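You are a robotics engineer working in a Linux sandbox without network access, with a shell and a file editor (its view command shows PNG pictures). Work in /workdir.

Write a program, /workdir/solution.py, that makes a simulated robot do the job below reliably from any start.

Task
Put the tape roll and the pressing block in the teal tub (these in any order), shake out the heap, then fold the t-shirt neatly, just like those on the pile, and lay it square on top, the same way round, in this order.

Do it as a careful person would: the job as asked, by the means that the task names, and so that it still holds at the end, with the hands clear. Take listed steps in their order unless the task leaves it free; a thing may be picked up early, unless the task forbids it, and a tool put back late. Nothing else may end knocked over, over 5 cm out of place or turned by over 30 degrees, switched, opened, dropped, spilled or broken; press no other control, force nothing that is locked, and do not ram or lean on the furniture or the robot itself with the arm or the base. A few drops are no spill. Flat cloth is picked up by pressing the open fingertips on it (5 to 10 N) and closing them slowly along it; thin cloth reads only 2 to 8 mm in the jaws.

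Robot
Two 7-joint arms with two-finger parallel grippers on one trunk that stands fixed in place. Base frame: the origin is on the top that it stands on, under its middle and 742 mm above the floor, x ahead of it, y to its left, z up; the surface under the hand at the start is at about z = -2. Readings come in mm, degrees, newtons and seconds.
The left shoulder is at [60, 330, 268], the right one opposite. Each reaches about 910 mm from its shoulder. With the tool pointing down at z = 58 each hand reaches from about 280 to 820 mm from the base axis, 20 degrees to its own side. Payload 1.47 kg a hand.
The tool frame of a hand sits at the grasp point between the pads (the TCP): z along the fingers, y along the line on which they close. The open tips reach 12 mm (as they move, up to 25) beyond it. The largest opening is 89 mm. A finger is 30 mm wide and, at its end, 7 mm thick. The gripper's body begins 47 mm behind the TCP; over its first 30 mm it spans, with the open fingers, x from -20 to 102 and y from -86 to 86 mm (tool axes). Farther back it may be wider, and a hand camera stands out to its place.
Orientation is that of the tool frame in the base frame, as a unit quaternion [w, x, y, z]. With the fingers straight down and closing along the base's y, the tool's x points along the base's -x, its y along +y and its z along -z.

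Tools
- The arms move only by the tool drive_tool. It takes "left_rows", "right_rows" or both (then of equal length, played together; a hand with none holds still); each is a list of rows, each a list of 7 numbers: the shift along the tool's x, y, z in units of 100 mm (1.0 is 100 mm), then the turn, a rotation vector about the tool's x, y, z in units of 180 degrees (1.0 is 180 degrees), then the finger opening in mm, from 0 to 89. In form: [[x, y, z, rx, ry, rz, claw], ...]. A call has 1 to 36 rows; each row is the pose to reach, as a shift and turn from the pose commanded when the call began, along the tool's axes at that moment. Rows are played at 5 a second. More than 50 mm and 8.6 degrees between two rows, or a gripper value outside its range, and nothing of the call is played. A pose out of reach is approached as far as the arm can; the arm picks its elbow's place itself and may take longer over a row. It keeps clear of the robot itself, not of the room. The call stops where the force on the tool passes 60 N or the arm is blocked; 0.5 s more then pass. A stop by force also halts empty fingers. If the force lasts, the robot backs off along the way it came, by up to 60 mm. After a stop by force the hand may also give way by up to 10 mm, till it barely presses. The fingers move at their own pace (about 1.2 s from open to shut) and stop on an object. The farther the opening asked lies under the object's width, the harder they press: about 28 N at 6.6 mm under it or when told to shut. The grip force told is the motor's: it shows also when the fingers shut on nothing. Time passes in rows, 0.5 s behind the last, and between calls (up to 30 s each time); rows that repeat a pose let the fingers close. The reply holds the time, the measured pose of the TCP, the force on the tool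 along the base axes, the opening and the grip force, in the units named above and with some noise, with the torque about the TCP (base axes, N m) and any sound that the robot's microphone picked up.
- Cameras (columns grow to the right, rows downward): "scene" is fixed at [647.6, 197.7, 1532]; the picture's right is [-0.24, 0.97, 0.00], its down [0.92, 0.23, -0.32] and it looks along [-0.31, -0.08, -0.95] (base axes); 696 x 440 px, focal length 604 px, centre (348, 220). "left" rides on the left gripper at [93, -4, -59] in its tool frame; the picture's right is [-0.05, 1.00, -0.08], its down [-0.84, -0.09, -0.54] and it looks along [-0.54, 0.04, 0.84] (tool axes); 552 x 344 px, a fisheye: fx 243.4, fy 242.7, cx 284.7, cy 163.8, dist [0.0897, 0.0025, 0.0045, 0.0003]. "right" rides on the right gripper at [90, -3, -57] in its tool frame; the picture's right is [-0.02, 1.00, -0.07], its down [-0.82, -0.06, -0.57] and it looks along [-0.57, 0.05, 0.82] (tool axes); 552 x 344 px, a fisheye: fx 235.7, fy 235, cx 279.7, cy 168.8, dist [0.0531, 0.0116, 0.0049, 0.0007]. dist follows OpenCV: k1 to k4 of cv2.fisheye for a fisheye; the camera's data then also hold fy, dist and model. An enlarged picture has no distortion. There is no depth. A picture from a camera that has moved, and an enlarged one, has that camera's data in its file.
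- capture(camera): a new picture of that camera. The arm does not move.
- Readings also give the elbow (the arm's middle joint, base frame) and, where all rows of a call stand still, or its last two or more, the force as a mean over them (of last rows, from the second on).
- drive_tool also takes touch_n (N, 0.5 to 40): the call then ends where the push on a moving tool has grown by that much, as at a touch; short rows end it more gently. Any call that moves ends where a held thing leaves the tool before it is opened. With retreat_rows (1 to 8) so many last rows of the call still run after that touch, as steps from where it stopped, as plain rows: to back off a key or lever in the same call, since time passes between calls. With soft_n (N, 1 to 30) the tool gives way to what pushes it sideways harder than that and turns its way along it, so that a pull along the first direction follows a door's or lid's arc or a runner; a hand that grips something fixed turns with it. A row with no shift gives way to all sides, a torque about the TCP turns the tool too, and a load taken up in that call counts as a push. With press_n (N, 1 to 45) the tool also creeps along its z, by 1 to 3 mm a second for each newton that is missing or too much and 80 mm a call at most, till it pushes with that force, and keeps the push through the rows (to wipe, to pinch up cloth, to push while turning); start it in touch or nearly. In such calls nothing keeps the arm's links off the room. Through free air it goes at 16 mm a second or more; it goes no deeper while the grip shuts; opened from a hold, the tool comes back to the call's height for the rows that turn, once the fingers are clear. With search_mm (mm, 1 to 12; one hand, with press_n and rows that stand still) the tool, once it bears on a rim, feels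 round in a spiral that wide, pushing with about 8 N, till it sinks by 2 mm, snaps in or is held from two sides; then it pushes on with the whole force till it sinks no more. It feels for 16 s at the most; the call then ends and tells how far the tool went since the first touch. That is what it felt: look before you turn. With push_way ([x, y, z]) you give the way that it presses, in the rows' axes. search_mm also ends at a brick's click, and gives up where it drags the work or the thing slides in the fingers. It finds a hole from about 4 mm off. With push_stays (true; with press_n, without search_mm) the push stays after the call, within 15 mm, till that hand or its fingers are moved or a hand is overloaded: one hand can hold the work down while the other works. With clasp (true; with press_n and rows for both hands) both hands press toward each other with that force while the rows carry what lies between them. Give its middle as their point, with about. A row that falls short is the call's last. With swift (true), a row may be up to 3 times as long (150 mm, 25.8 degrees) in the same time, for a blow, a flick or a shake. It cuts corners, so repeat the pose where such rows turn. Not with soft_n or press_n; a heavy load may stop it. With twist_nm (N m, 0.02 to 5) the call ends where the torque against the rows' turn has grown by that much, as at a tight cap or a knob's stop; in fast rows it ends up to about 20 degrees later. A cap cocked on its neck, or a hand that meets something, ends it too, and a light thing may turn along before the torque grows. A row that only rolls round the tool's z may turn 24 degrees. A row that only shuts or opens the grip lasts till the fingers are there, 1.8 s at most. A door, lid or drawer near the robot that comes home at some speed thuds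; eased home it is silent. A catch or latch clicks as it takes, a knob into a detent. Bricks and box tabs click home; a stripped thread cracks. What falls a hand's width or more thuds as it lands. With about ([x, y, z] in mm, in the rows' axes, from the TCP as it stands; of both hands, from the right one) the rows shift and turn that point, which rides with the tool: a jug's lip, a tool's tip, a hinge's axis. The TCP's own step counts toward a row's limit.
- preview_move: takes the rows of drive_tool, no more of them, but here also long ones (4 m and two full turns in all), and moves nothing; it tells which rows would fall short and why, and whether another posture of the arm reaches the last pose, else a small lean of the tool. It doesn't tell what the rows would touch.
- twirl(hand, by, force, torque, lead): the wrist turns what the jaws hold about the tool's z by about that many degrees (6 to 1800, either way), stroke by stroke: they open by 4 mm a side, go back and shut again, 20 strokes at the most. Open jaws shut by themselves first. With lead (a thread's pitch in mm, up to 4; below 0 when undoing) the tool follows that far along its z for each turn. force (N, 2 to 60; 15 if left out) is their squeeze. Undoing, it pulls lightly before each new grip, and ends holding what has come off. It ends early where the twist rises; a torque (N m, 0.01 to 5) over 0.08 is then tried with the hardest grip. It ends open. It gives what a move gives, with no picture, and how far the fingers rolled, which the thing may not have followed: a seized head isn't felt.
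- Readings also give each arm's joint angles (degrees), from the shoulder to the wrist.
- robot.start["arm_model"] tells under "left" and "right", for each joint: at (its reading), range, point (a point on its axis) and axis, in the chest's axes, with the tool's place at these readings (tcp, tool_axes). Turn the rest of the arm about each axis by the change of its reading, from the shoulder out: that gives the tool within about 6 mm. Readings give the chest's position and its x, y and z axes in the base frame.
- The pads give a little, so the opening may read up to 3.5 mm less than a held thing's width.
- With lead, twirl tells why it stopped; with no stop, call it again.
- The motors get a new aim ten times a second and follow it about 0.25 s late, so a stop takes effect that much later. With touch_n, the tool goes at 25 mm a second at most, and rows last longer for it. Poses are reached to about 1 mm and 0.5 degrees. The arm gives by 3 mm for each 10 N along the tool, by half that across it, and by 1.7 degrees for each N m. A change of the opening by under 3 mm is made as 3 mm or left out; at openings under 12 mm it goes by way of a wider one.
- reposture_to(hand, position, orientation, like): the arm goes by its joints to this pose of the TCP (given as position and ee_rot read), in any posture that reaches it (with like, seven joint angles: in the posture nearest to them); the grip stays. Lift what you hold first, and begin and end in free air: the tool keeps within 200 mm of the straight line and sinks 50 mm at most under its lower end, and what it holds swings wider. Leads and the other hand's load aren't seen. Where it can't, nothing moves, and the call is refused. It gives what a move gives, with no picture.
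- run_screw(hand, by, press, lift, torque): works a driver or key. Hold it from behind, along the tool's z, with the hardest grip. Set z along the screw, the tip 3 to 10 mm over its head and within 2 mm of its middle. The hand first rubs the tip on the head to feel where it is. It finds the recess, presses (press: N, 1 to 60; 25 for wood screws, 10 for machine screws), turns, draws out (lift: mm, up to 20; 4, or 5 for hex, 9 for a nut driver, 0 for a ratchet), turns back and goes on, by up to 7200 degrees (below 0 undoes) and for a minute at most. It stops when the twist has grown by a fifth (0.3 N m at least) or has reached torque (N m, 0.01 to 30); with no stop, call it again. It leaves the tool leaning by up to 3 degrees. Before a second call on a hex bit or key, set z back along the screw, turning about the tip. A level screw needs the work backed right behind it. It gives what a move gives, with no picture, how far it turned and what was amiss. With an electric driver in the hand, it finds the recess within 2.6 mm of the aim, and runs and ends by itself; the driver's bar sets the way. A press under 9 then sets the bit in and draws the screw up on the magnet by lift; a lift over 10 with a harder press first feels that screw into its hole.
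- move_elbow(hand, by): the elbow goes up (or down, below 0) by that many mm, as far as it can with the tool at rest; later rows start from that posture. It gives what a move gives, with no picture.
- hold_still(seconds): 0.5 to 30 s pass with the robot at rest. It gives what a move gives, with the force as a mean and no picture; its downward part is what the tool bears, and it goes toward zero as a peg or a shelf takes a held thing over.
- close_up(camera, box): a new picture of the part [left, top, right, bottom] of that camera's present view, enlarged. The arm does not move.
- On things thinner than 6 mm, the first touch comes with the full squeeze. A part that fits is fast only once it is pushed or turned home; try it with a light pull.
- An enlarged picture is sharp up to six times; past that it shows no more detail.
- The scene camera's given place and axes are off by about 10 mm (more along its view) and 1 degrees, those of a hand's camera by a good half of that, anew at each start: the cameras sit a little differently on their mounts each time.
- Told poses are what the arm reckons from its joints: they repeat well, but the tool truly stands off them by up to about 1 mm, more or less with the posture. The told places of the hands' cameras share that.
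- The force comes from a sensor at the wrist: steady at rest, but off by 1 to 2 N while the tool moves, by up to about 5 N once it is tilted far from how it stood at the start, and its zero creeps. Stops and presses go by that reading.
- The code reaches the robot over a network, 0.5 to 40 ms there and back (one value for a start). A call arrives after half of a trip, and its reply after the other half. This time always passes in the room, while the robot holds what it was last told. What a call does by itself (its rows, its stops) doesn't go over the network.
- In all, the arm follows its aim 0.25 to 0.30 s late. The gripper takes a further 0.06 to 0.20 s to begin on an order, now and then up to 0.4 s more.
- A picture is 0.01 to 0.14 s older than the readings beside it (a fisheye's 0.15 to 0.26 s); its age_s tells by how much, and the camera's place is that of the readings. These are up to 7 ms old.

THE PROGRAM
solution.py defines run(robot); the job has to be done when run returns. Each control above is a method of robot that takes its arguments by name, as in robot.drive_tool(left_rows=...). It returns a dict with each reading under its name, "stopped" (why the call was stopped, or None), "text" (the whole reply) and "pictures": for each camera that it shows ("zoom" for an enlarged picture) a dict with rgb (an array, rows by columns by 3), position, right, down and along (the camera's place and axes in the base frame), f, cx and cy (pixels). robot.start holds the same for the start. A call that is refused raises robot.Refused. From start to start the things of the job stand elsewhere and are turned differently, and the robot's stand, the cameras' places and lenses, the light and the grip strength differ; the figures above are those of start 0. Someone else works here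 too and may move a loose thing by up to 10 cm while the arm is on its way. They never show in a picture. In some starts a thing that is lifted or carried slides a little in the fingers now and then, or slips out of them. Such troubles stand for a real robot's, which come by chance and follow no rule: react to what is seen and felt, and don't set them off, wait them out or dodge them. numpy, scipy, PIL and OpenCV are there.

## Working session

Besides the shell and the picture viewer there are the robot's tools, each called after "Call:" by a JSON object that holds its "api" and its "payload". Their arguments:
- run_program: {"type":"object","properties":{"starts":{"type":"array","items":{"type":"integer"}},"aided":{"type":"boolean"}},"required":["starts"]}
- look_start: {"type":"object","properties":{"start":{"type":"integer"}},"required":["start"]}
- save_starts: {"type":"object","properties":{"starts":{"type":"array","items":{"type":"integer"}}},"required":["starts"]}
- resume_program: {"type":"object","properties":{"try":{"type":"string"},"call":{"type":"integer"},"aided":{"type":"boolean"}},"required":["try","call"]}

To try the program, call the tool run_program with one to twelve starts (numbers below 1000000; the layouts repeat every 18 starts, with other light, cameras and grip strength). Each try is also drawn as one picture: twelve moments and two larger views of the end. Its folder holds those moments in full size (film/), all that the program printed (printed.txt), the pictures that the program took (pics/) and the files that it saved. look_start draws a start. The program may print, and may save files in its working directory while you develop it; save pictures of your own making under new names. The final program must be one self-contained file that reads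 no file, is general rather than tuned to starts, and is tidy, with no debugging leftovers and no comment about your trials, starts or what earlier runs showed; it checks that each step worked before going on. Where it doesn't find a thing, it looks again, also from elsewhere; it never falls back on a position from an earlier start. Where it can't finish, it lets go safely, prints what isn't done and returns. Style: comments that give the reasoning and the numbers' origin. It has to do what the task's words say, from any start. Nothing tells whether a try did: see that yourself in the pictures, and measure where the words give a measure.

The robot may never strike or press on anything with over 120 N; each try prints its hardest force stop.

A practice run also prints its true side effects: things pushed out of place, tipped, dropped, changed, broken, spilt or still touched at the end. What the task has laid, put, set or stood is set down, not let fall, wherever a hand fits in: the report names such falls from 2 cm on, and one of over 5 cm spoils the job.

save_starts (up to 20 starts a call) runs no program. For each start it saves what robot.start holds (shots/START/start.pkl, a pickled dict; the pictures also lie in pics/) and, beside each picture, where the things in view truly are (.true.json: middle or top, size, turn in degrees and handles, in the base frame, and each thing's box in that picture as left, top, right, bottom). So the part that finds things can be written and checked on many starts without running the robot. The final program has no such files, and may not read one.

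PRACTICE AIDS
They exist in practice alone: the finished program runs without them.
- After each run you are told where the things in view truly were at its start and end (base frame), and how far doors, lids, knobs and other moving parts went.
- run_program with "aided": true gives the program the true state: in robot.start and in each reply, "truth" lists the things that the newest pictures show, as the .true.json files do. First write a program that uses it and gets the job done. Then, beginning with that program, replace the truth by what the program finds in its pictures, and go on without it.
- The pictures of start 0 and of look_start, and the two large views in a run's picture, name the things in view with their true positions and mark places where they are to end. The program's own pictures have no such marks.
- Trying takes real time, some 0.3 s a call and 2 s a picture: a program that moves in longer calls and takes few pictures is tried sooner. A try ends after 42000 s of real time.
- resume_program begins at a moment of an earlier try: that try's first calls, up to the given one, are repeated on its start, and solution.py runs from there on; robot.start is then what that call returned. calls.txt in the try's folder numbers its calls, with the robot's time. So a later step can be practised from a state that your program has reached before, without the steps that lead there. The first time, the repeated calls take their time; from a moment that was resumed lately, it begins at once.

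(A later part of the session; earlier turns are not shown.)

View /tmp/a.png

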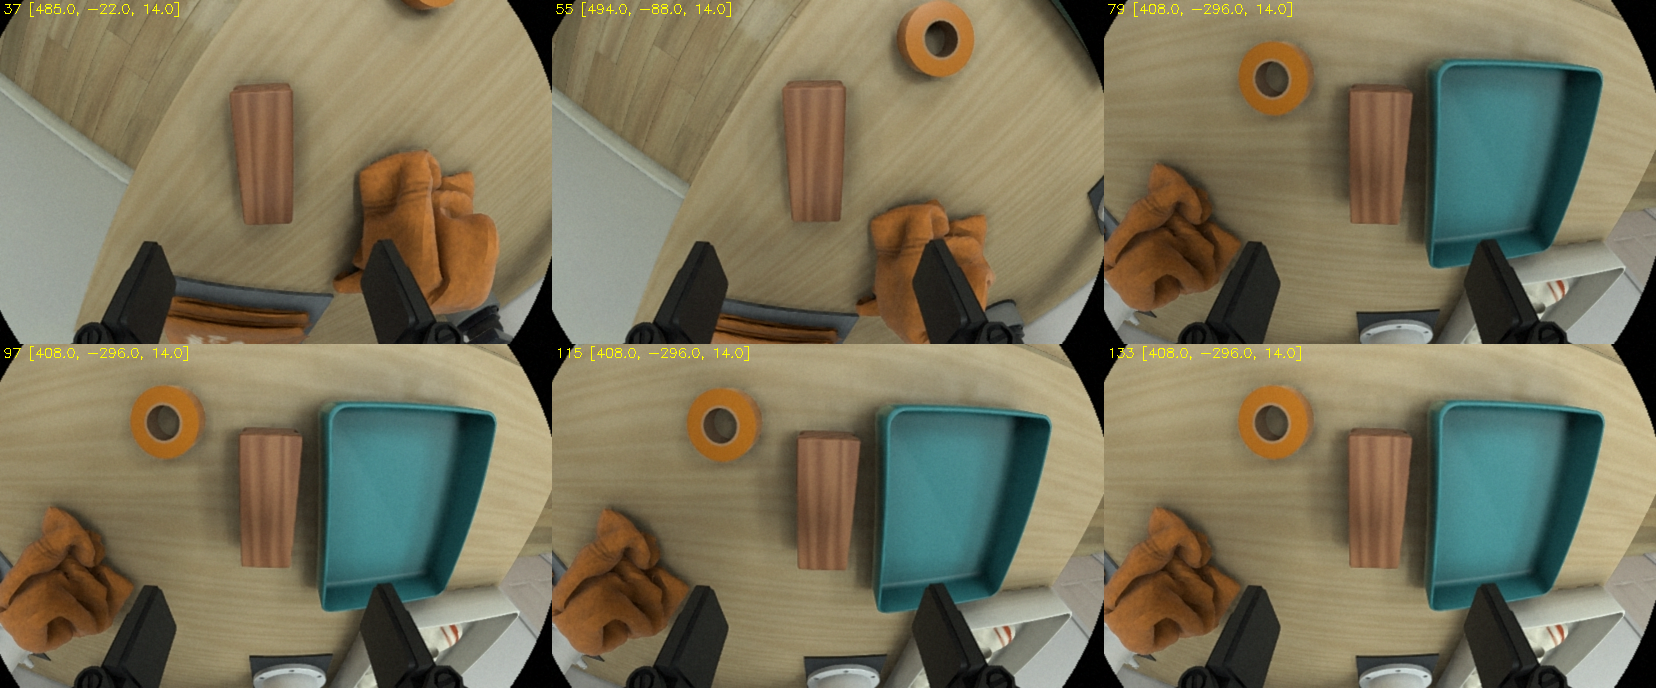

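```bash
cd /workdir/dev && ls -la && wc -l p[0-9]*.py && cat build.sh e10.py devlog.py && cat p0_head.py p1*.py
```

```text
total 340
drwxr-xr-x 3 agent agent  4096 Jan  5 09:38 .
drwxr-xr-x 8 agent agent  4096 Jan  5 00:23 ..
-rwxr-xr-x 1 agent agent   289 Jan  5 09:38 brief.sh
-rwxr-xr-x 1 agent agent   111 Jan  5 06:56 build.sh
-rw-r--r-- 1 agent agent  1395 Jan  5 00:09 col.py
-rw-r--r-- 1 agent agent  2645 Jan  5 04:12 devlog.py
-rw-r--r-- 1 agent agent  1010 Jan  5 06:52 drag.py
-rw-r--r-- 1 agent agent  1567 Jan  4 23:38 e1.py
-rw-r--r-- 1 agent agent   385 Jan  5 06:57 e10.py
-rw-r--r-- 1 agent agent  1348 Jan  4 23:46 e2.py
-rw-r--r-- 1 agent agent  2251 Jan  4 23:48 e3.py
-rw-r--r-- 1 agent agent  1617 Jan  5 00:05 e4.py
-rw-r--r-- 1 agent agent  1579 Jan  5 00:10 e5.py
-rw-r--r-- 1 agent agent    87 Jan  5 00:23 e6.py
-rw-r--r-- 1 agent agent  3124 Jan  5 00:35 e7.py
-rw-r--r-- 1 agent agent   400 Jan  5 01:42 e8.py
-rw-r--r-- 1 agent agent   556 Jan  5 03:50 e9.py
-rw-r--r-- 1 agent agent   395 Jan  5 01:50 ed.py
-rw-r--r-- 1 agent agent  1687 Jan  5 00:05 edge.py
-rw-r--r-- 1 agent agent   359 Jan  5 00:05 edges.json
-rw-r--r-- 1 agent agent  1413 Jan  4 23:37 geo.py
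-rw-r--r-- 1 agent agent  1103 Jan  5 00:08 kin.py
-rw-r--r-- 1 agent agent  1217 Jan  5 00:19 lay.py
-rw-r--r-- 1 agent agent 88204 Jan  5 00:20 layouts.pkl
-rw-r--r-- 1 agent agent  4288 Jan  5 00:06 lib0.py
-rwxr-xr-x 1 agent agent   194 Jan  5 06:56 mk.sh
-rw-r--r-- 1 agent agent  3287 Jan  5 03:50 mock.py
-rw-r--r-- 1 agent agent  3880 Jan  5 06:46 off.py
drwxr-xr-x 4 agent agent  4096 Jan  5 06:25 old
-rw-r--r-- 1 agent agent  1612 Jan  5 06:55 p0_head.py
-rw-r--r-- 1 agent agent 19154 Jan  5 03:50 p1_motion.py
-rw-r--r-- 1 agent agent  7344 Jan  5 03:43 p2_view.py
-rw-r--r-- 1 agent agent  8876 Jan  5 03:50 p3_things.py
-rw-r--r-- 1 agent agent  7285 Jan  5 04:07 p4_bench.py
-rw-r--r-- 1 agent agent  7322 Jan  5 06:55 p5_tub.py
-rw-r--r-- 1 agent agent 18753 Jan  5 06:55 p6_cloth.py
-rw-r--r-- 1 agent agent 12229 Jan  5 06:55 p7_open.py
-rw-r--r-- 1 agent agent 11750 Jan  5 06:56 p8_fold.py
-rw-r--r-- 1 agent agent  1622 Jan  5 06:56 p9_run.py
-rw-r--r-- 1 agent agent   898 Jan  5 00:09 sw.py
-rw-r--r-- 1 agent agent   734 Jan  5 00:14 t_cal.py
-rw-r--r-- 1 agent agent   430 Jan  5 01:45 t_edge.py
-rw-r--r-- 1 agent agent  3160 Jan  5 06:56 t_mock.py
-rw-r--r-- 1 agent agent  1464 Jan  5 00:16 t_obj.py
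-rw-r--r-- 1 agent agent  1119 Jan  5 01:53 t_place.py
-rw-r--r-- 1 agent agent  1664 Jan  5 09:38 v14.py
   58 p0_head.py
  374 p1_motion.py
  142 p2_view.py
  196 p3_things.py
  140 p4_bench.py
  146 p5_tub.py
  346 p6_cloth.py
  216 p7_open.py
  196 p8_fold.py
   47 p9_run.py
 1861 total
#!/bin/sh
cd /workdir/dev; cat p[0-9]_*.py $1 devlog.py > ../solution.py; python3 -m py_compile ../solution.py
import random
LIMIT=10500
VAR=dict(side_rise=12,cross_end=30,cross_sweep=30,cross_rise=12,packet_sweep=22)
_job=run
def run(robot):
    rnd=random.Random(str(robot.start['right_position'])+'a'); VAR.update({k:rnd.choice(v) for k,v in dict(cross_rise=[5,16]).items()})
    note('var',VAR)
    _job(robot)
LIMIT=9000
_sf=Folder.stack_flaws
Folder.stack_flaws=lambda s:_sf(s) or 'FORCED'
# ---- development only: records calls and notes
import time as _time, pickle as _pickle, sys as _sys
class Rec:
    def __init__(s, robot):
        s._r=robot; s.start=robot.start; s.Refused=robot.Refused; s.t0=_time.time(); s.calls=[]; s.truth=robot.start.get('truth'); s.f=open('log.txt','w'); s.n=0; s.now=robot.start['time']; s.pics=[]
        s.things={t['name']:t for t in reversed(s.truth or [])}
        global REC; REC=s
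    def __getattr__(s, name):
        def call(**kw):
            f=_sys._getframe(1); st=[]
            while f and len(st)<3:
                if f.f_code.co_name not in ('go','<dictcomp>','<listcomp>','<genexpr>'): st.append(f.f_code.co_name)
                f=f.f_back
            if _time.time()-s.t0>LIMIT: raise RuntimeError('dev time cap')
            r=getattr(s._r,name)(**kw); s.n+=1
            if r.get('truth'): s.truth=r['truth']; s.things.update({t['name']:t for t in reversed(s.truth)})
            for c,p in r.get('pictures',{}).items():
                s.pics.append(dict(n=s.n,cam=kw.get('camera'),where=st,things=dict(s.things),pic={**p,'rgb':cv2.imencode('.png',np.ascontiguousarray(p['rgb']))[1]}))
            s.calls.append((name,st,kw,{k:v for k,v in r.items() if k!='pictures'}))
            if 'left_position' in r:
                s.now=r['time']; i=lambda v:','.join(str(int(round(x))) for x in v)
                ex=[l for l in r['text'].split('\n') if not l.startswith(('time','left','right','chest','stopped'))]
                t=s.things.get('orange t-shirt')
                s.f.write(f"  #{s.n} {r['time']:.1f}|{_time.time()-s.t0:.0f} {'<'.join(st[:2])} "+' '.join(f"{h[0]}[{i(r[h+'_position'])}]F{i(r[h+'_contact_force'])} w{r[h+'_gripper_width']}" for h in HANDS)+f" {(r.get('stopped') or '')[:110]} {ex or ''}"+(f" T {' '.join(i(c) for c in t.get('own_corners',[]))} n{i(t.get('neck',[]))} o{t.get('lies_open')} h{t['top_z']:.0f}" if t else '')+"\n"); s.f.flush()
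            return r
        return call
    def done(s):
        _pickle.dump(dict(calls=s.calls,pics=s.pics,start=s.start),open('log.pkl','wb')); s.f.close()
REC=None
def note(*a):
    t=' '.join(str(np.round(x,1).tolist()) if isinstance(x,(np.ndarray,float,np.floating)) else str(x) for x in a)
    if REC: REC.f.write(f"* #{REC.n} {t}\n"); REC.f.flush()
    else: print(t)
def snap(name,im):
    if REC: cv2.imwrite(f"dbg_{REC.n:03d}_{name}.png",np.ascontiguousarray(im[...,::-1]) if im.ndim==3 else im)
_run=run
def run(robot):
    r=Rec(robot)
    try: _run(r)
    except Exception:
        import traceback; note('CRASH',traceback.format_exc()); print(traceback.format_exc()[-90:])
    finally: r.done()
"""Clear the table into the tub, shake out the t-shirt, fold it and stack it."""
from itertools import product
from typing import NamedTuple

import cv2
import numpy as np
from scipy import ndimage
from scipy.optimize import least_squares, minimize
from scipy.spatial import cKDTree
from scipy.spatial.transform import Rotation

HANDS = ("left", "right")
SIDE = {"left": 1, "right": -1}
OTHER = {"left": "right", "right": "left"}


class Trouble(Exception):
    """A step did not work; the caller looks again or gives up."""


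MISHAPS = (Trouble, ValueError, IndexError, cv2.error)      # fits to a picture that shows nothing fail so


def unit(v):
    return np.asarray(v, float) / (np.linalg.norm(v) + 1e-9)


def heading(v):
    return float(np.degrees(np.arctan2(v[1], v[0])))


def towards(degrees):
    return np.array([np.cos(np.radians(degrees)), np.sin(np.radians(degrees))])


def wrap(degrees, period=360):
    return (degrees + period / 2) % period - period / 2


def at_height(xy, z):
    xy = np.asarray(xy, float)[..., :2]
    return np.concatenate([xy, np.full(xy.shape[:-1] + (1,), float(z))], -1)


class Frame:
    """A frame in the table's plane: its origin and the heading of its first axis."""

    def __init__(self, origin, angle):
        self.origin, self.angle = np.array(origin[:2], float), float(angle)
        self.axes = np.array([towards(angle), towards(angle + 90)])

    def to_base(self, points):
        return self.origin + np.asarray(points, float) @ self.axes

    def to_own(self, points):
        return (np.asarray(points, float)[..., :2] - self.origin) @ self.axes.T


# ---------------------------------------------------------------- motion
#
# A hand's state is [x, y, z, yaw, lean_x, lean_y, opening].  At yaw 0 the jaws
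# close along y and the camera is on the robot's side; the lean is the way that
# the fingers point off the vertical, in degrees.

FINGERS_DOWN = Rotation.from_matrix(np.diag([-1.0, 1.0, -1.0]))
ROW_MM, ROW_DEGREES, CALL_ROWS = 46.0, 7.6, 36    # a little under drive_tool's limits
OPEN = 89.0
TIP = 24.0              # nearly shut fingers end this far beyond the TCP
CLEAR = 75.0            # fingertips this high pass over the tub and the pile
PAUSE = {}              # a leg of one still row, as pictures are up to 0.26 s old
ELBOW_RADIUS = 95.0     # the elbow's housing round the joint's point, and some air
SIDE_WALL_Y = 640.0     # the table's left end, and the wall on it, is never nearer


def tool_rotation(state):
    lean = Rotation.from_rotvec([state[5], -state[4], 0.0], degrees=True)
    return lean * Rotation.from_euler("z", state[3], degrees=True) * FINGERS_DOWN


def to(xy=None, z=None, yaw=None, lean=None, grip=None):
    """A goal for one hand; what is left out (NaN) stays as it is."""
    goal = np.full(7, np.nan)
    for part, value in ((slice(0, 2), xy), (2, z), (3, yaw), (slice(4, 6), lean), (6, grip)):
        if value is not None:
            goal[part] = value
    return goal


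def ways(goals):
    """The orders in which hands can go to their goals, each as a list of legs."""
    in_turn = [{h: goal} for h, goal in goals.items()]
    return [[goals], in_turn, in_turn[::-1]] if len(goals) > 1 else [[goals]]


def hand_spheres(tcp, tool, opening):
    """Centres and radii that cover a hand's fingers, knuckles, body and camera."""
    finger, knuckle = opening / 2 + 3, opening / 4 + 34
    spheres = np.array([[0, finger, 0, 18], [0, -finger, 0, 18], [0, knuckle, -60, 30],
                        [0, -knuckle, -60, 30], [0, 0, -115, 50], [0, 0, -180, 48],
                        [95, 0, -62, 26], [65, 0, -115, 24]], float)
    return tcp + spheres[:, :3] @ tool.T, spheres[:, 3]


class Arm:
    """One arm's kinematics, to foresee where a path takes the elbow."""

    def __init__(self, model, chest):
        self.zero = np.radians(model["at"])
        self.limits = np.radians(model["range"]) + np.radians([2.0, -2.0])
        self.points = np.array(model["point"]) + chest
        self.axes = np.array([unit(a) for a in model["axis"]])
        self.tcp = np.array(model["tcp"]) + chest
        self.tool = Rotation.from_matrix(np.array(model["tool_axes"]).T).as_matrix()

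    def forward(self, joints):
        """TCP, tool axes, and each joint's point and axis."""
        turns = Rotation.from_rotvec(self.axes * (joints - self.zero)[:, None]).as_matrix()
        turn, shift, points, axes = np.eye(3), np.zeros(3), [], []
        for point, axis, own_turn in zip(self.points, self.axes, turns):
            points.append(turn @ point + shift)
            axes.append(turn @ axis)
            turn = turn @ own_turn
            shift = points[-1] - turn @ point
        return turn @ self.tcp + shift, turn @ self.tool, np.array(points), np.array(axes)

    def follow(self, joints, state, rounds=6):
        """The joints after a step to state by the least joint motion, as the robot does it."""
        goal = tool_rotation(state).as_matrix()
        for _ in range(rounds):
            tcp, tool, points, axes = self.forward(joints)
            jacobian = np.vstack([np.cross(axes, tcp - points).T / 1000, axes.T])
            error = np.r_[(state[:3] - tcp) / 1000, Rotation.from_matrix(goal @ tool.T).as_rotvec()]
            if np.abs(error).max() < 5e-4:
                break
            step = jacobian.T @ np.linalg.solve(jacobian @ jacobian.T + 1e-5 * np.eye(6), error)
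            joints = np.clip(joints + step, *self.limits.T)
        return joints

    def posture(self, state):
        """The joints for a state, with the elbow about upright and the wrist free to roll inward."""
        joints = np.radians([55, -10, 0, 115, 0, 75, -125])     # so, over the table's middle at yaw 0
        start = np.r_[self.forward(joints)[0], np.zeros(4)]
        for share in np.linspace(0, 1, 6):
            aim = start + (state - start) * share
            aim[3] = heading(aim[:2] - self.points[0][:2]) - heading(start[:2] - self.points[0][:2])
            joints = self.follow(joints, aim)
        _, tool, _, axes = self.forward(joints)
        joints[6] -= np.radians(state[3] - aim[3]) * np.sign(axes[6] @ tool[:, 2])
        return joints

    def lean(self, tips, room):
        """The least lean, along the line from the shoulder, that leaves the arm at ease.

        At ease, it is neither folded up nor stretched out, and the elbow goes
        back by room at the most.  The lengths are those of the arm's model.
        """
        upper, fore, hand, offset = 298.0, 351.0, 247.0 + TIP, 76.0
        out, leans = tips - self.points[0], np.radians(np.arange(-35, 46, 0.5))
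        ahead = np.linalg.norm(out[:2]) - hand * np.sin(leans) - offset * np.cos(leans)
        above = out[2] + hand * np.cos(leans) - offset * np.sin(leans)
        span = np.hypot(ahead, above)
        bend = np.arccos(np.clip((upper ** 2 + span ** 2 - fore ** 2) / (2 * upper * span), -1, 1))
        back = -upper * np.cos(np.arctan2(above, ahead) + bend)
        strain = np.maximum([170 - span, span - 620, 110 - ahead, back - 160,
                             back * max(unit(out[:2])[0], 0.85) - room], 0).sum(0)
        return unit(out[:2]) * np.degrees(leans[np.argmin(strain + np.abs(leans))])

    def spheres(self, joints, opening):
        """Centres and radii that cover the hand, then the arm down to its base."""
        tcp, tool, points, _ = self.forward(joints)
        hand, radii = hand_spheres(tcp, tool, opening)
        shoulder, elbow, wrist = points[0], points[3], points[5]
        arm = [points[6], wrist, (2 * wrist + elbow) / 3, (wrist + 2 * elbow) / 3, elbow,
               (elbow + shoulder) / 2, shoulder, shoulder - [0, 0, 100], shoulder - [0, 0, 200]]
        return np.vstack([hand, arm]), np.r_[radii, 55, 80, 70, 70, 80, 70, 85, 85, 85]


class Mover:
    """Drives both hands along straight legs given in the base frame."""

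    def __init__(self, robot):
        self.robot, self.reading = robot, robot.start
        self.back_wall = None
        self.obstacles = {}     # name: (footprint, z of its top)
        chest = np.array(robot.start["chest position"])
        self.arms = {h: Arm(robot.start["arm_model"][h], chest) for h in HANDS}
        self.state = {h: np.r_[np.zeros(6), min(self.width(h), OPEN)] for h in HANDS}
        for hand in HANDS:
            self.settle(hand, self.state[hand])

    def width(self, hand):
        return self.reading[hand + "_gripper_width"]

    def force(self, hand):
        return np.array(self.reading[hand + "_contact_force"])

    def place(self, hand):
        return np.array(self.reading[hand + "_position"], float)

    def turn(self, hand):
        return Rotation.from_quat(np.roll(self.reading[hand + "_ee_rot"], -1))

    def joints(self, hand):
        return np.radians(self.reading[hand + "_joint angles"])

    def tips(self, hand):
        """Where the fingertips have been told to be."""
        return self.state[hand][:3] + tool_rotation(self.state[hand]).apply([0, 0, TIP])

    def lean_at(self, hand, tips):
        arm = self.arms[hand]
        return arm.lean(tips, self.back_wall.to_own(arm.points[0])[0] - ELBOW_RADIUS - 30)

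    def tips_to(self, hand, xy, z, yaw=None, grip=None, tilt=0.0):
        """The goal that brings the fingertips there, leaning by what the arm needs, plus tilt."""
        lean = self.lean_at(hand, at_height(xy, z)) + tilt
        tcp = at_height(xy, z) - tool_rotation(np.r_[np.zeros(4), lean]).apply([0, 0, TIP])
        return to(tcp[:2], tcp[2], yaw, lean, grip)

    def nearest_yaw(self, hand, xy, yaw):
        """The yaw, kept within the last joint's range: the camera can't pass the shoulder's side."""
        middle = heading(xy[:2] - self.arms[hand].points[0][:2]) + SIDE[hand] * 180
        return float(np.clip(yaw, middle - 165, middle + 165))

    def home(self, hand, yaw):
        """A state high up on the hand's own side, where it can turn freely."""
        xy = np.array([self.back_wall.origin[0] + 630, SIDE[hand] * 190])
        return self.tips_to(hand, xy, 230, self.nearest_yaw(hand, xy, yaw), self.state[hand][6])

    def reach(self, goals):
        """Take the hands to their goals: together, in turn, or after a step aside."""
        objections = []
        for ahead, outward, up in ((0, 0, 0), (0, 70, 0), (70, 0, 0), (0, 40, 70), (0, 140, 30), (-70, 0, 0)):
            detour = {h: self.tips_to(h, self.tips(h) + [ahead, SIDE[h] * outward, 0], max(self.tips(h)[2] + up, CLEAR))
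                      for h in goals if ahead or outward or self.tips(h)[2] < CLEAR - 15}
            for way in ways(goals):
                legs = [part for leg in way for part in ({h: detour[h] for h in leg if h in detour}, leg) if part]
                objections.append(self.objection(legs))
                if not objections[-1]:
                    self.go(*legs, PAUSE)
                    return
        raise Trouble(objections[0])

    def go_home(self, hands):
        self.reach({h: self.home(h, self.state[h][3]) for h in hands})

    def travel(self, goals):
        """Take empty hands anywhere; wide turns are made at home, by the joints."""
        if all(abs(goals[h][3] - self.state[h][3]) < 100 and self.tips(h)[2] > CLEAR - 15 for h in goals) \
                and not self.objection([goals]):
            self.go(goals, PAUSE)
            return
        self.go_home(goals)
        for hand in goals:
            self.take_posture(hand, self.home(hand, goals[hand][3]))
        self.reach(goals)

    def settle(self, hand, wanted):
        """Note the commanded state: the wanted one if it was reached, else the measured one."""
        state = wanted.copy()
        if np.linalg.norm(self.place(hand) - wanted[:3]) > 2.5:
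            state[:3] = self.place(hand)
        turn = self.turn(hand)
        if np.degrees((turn * tool_rotation(wanted).inv()).magnitude()) > 1.0:
            fingers = turn.apply([0, 0, 1.0])
            state[4:6] = unit(fingers[:2]) * np.degrees(np.arccos(np.clip(-fingers[2], -1, 1)))
            state[3] -= (tool_rotation(state).inv() * turn).as_rotvec(degrees=True)[2]
        self.state[hand] = state

    def lay_out(self, now, legs, stride=1):
        """Cut legs into rows.

        A leg maps hands to goals, and may give "step" (mm a row), "rows" (their
        least number) and "ease" (the opening changes along the leg, not at once).
        """
        rows = []
        for leg in legs:
            end = {h: np.where(np.isnan(leg[h]), now[h], leg[h]) if h in leg else now[h]
                   for h in HANDS}
            count, too_long = leg.get("rows", 1), 2.0
            while too_long > 1:
                lines = {h: self.line(h, now[h], end[h], count) for h in HANDS}
                steps = np.diff(list(lines.values()), axis=1)
                too_long = max(
                    np.linalg.norm(steps[..., :3], axis=2).max() / leg.get("step", ROW_MM * stride),
                    np.linalg.norm(steps[..., 3:6], axis=2).max() / (ROW_DEGREES * stride))
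                count = max(count + 1, int(count * too_long))
            if not leg.get("ease"):
                for hand in HANDS:
                    lines[hand][:, 6] = end[hand][6]
            rows += [dict(zip(HANDS, row)) for row in zip(lines["left"][1:], lines["right"][1:])]
            now = end
        return rows

    def line(self, hand, start, end, count):
        """States along a straight line; on a long one the hand leans as each place needs."""
        line = np.linspace(start, end, count + 1)
        if np.linalg.norm(end[:3] - start[:3]) > 110:
            needed = np.array([self.lean_at(hand, state[:3] - [0, 0, TIP]) for state in line])
            line[:, 4:6] += needed - np.linspace(needed[0], needed[-1], count + 1)
        return line

    def objection(self, legs, start=(), drifting=False, margin=0.0):
        """Why these legs can't be driven safely, or None; start has hands that begin elsewhere.

        Unless they are left drifting, the elbows are taken to stand upright as each leg begins.
        """
        now = {**self.state, **dict(start)}
        joints = {h: self.arms[h].posture(start[h]) if h in start else self.joints(h) for h in HANDS}
        before = self.clearances(joints, now)
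        for leg in legs:
            moving = [h for h in HANDS if h in leg]
            if not drifting:
                joints.update({h: self.arms[h].posture(now[h]) for h in moving})
            for now in self.lay_out(now, [leg]):
                for hand in moving:
                    joints[hand] = self.arms[hand].follow(joints[hand], now[hand])
                    tcp, tool, _, _ = self.arms[hand].forward(joints[hand])
                    askew = np.abs(tool - tool_rotation(now[hand]).as_matrix()).max()
                    if np.linalg.norm(tcp - now[hand][:3]) > 4 or askew > 0.02:
                        return f"the {hand} arm can't reach {now[hand][:4].round()}"
                for what, air in self.clearances(joints, now).items():
                    if air < min(margin, before[what] - 3):    # leaving a tight place is fine
                        return f"{what} too close at {[now[h][:4].round() for h in HANDS]}"
        return None

    def glance(self, legs):
        """A quick objection to these legs, from their ends alone."""
        now = self.state
        for leg in legs:
            now = {h: np.where(np.isnan(leg[h]), now[h], leg[h]) if h in leg else now[h] for h in HANDS}
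            if any(abs(self.nearest_yaw(h, now[h], now[h][3]) - now[h][3]) > 1 for h in HANDS if h in leg):
                return "a wrist can't turn that far"
            (left, radii), (right, _) = (hand_spheres(now[h][:3], tool_rotation(now[h]).as_matrix(), now[h][6])
                                         for h in HANDS)
            for what, air in self.air_round(left, right, radii).items():
                if air < 2:
                    return f"{what} too close at {[now[h][:4].round() for h in HANDS]}"
        return None

    def air_round(self, left, right, radii):
        """The room that both arms' spheres leave to each other and to all else."""
        gaps = np.linalg.norm(left[:, None] - right, axis=2) - radii[:, None] - radii
        both, radii = np.vstack([left, right]), np.tile(radii, 2)
        # The post between the shoulders: a round foot, a plate on that and a thin pole.
        off_axis = np.hypot(both[:, 0], both[:, 1])
        things = {"post's foot": (off_axis - 56, 65), "post": (off_axis - 15, np.inf),
                  "post's plate": (np.linalg.norm(np.maximum(np.abs(both[:, :2]) - [74, 29], 0), axis=1), 115),
                  **{name: (box.distance(both), top) for name, (box, top) in self.obstacles.items()}}
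        air = {"arms": gaps.min()}
        for name, (outside, top) in things.items():
            air[name] = (np.hypot(np.maximum(outside, 0), np.maximum(both[:, 2] - top, 0)) - radii).min()
        return air

    def clearances(self, joints, row):
        (left, radii), (right, _) = (self.arms[h].spheres(joints[h], row[h][6]) for h in HANDS)
        own = min((np.linalg.norm(arm[:8, None] - arm[-3:], axis=2) - radii[:8, None] - 68).min()
                  for arm in (left, right))
        return {**self.air_round(left, right, radii), "own base": own,
                "back wall": self.back_wall.to_own([left, right])[..., 0].min() - ELBOW_RADIUS,
                "side wall": SIDE_WALL_Y - self.back_wall.to_own(left)[:, 1].max() - ELBOW_RADIUS}

    def go(self, *legs, **options):
        """Drive the legs.  Returns whether a touch that was asked for ended them."""
        if not self.objection(legs, drifting=True):
            return self.drive(legs, **options)
        objection = self.objection(legs)
        if objection:
            raise Trouble(objection)
        for leg in legs:
            if self.objection([leg], drifting=True):
                for hand in set(leg) & set(HANDS):
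                    self.raise_elbow(hand)
            if self.drive([leg], **options):
                return True
        return False

    def raise_elbow(self, hand):
        arm = self.arms[hand]
        upright, now = (arm.forward(joints)[2][3] for joints in (arm.posture(self.state[hand]), self.joints(hand)))
        if np.linalg.norm(upright - now) > 15:
            try:
                self.reading = self.robot.move_elbow(hand=hand, by=max(upright[2] - now[2], 10.0))
                note('plan elbow', hand, now, upright, self.reading.get(hand + '_elbow'))  #dev
            except self.robot.Refused as refusal:
                raise Trouble(f"the elbow can't be raised: {refusal}")

    def drive(self, legs, **options):
        hands = [h for h in HANDS if any(h in leg for leg in legs)] or HANDS
        rows = self.lay_out(self.state, legs, 3 if options.get("swift") else 1)
        for first in range(0, len(rows), CALL_ROWS):
            part = rows[first:first + CALL_ROWS]
            try:
                self.reading = self.robot.drive_tool(
                    **{h + "_rows": [self.tool_row(h, row[h]) for row in part] for h in hands},
                    **options)
            except self.robot.Refused as refusal:
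                raise Trouble(f"move refused: {refusal}")
            for hand in hands:
                self.settle(hand, part[-1][hand])
            stopped = self.reading["stopped"]
            if stopped and "touch_n" in options and "as was asked" in stopped:
                return True
            if stopped:
                raise Trouble(stopped)
            short = max(np.linalg.norm(self.place(h) - part[-1][h][:3]) for h in hands)
            if short > 20 and "press_n" not in options:
                raise Trouble(f"a move fell short by {short:.0f} mm")
        return False

    def tool_row(self, hand, state):
        back = tool_rotation(self.state[hand]).inv()
        shift = back.apply(state[:3] - self.state[hand][:3]) / 100
        turn = (back * tool_rotation(state)).as_rotvec() / np.pi
        return [float(v) for v in (*shift, *turn, np.clip(state[6], 0, OPEN))]

    def take_posture(self, hand, state):
        """Go to state by the joints.  Along rows the elbow drifts, and would end up in a wall."""
        joints = self.arms[hand].posture(state)
        try:
            self.reading = self.robot.reposture_to(
                hand=hand, position=state[:3].tolist(), like=np.degrees(joints).tolist(),
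                orientation=np.roll(tool_rotation(state).as_quat(), 1).tolist())
        except self.robot.Refused:
            note('posture refused')  #dev
            self.go({hand: state})
            return
        self.settle(hand, np.r_[state[:6], self.state[hand][6]])
        if self.reading["stopped"]:
            raise Trouble(self.reading["stopped"])
```

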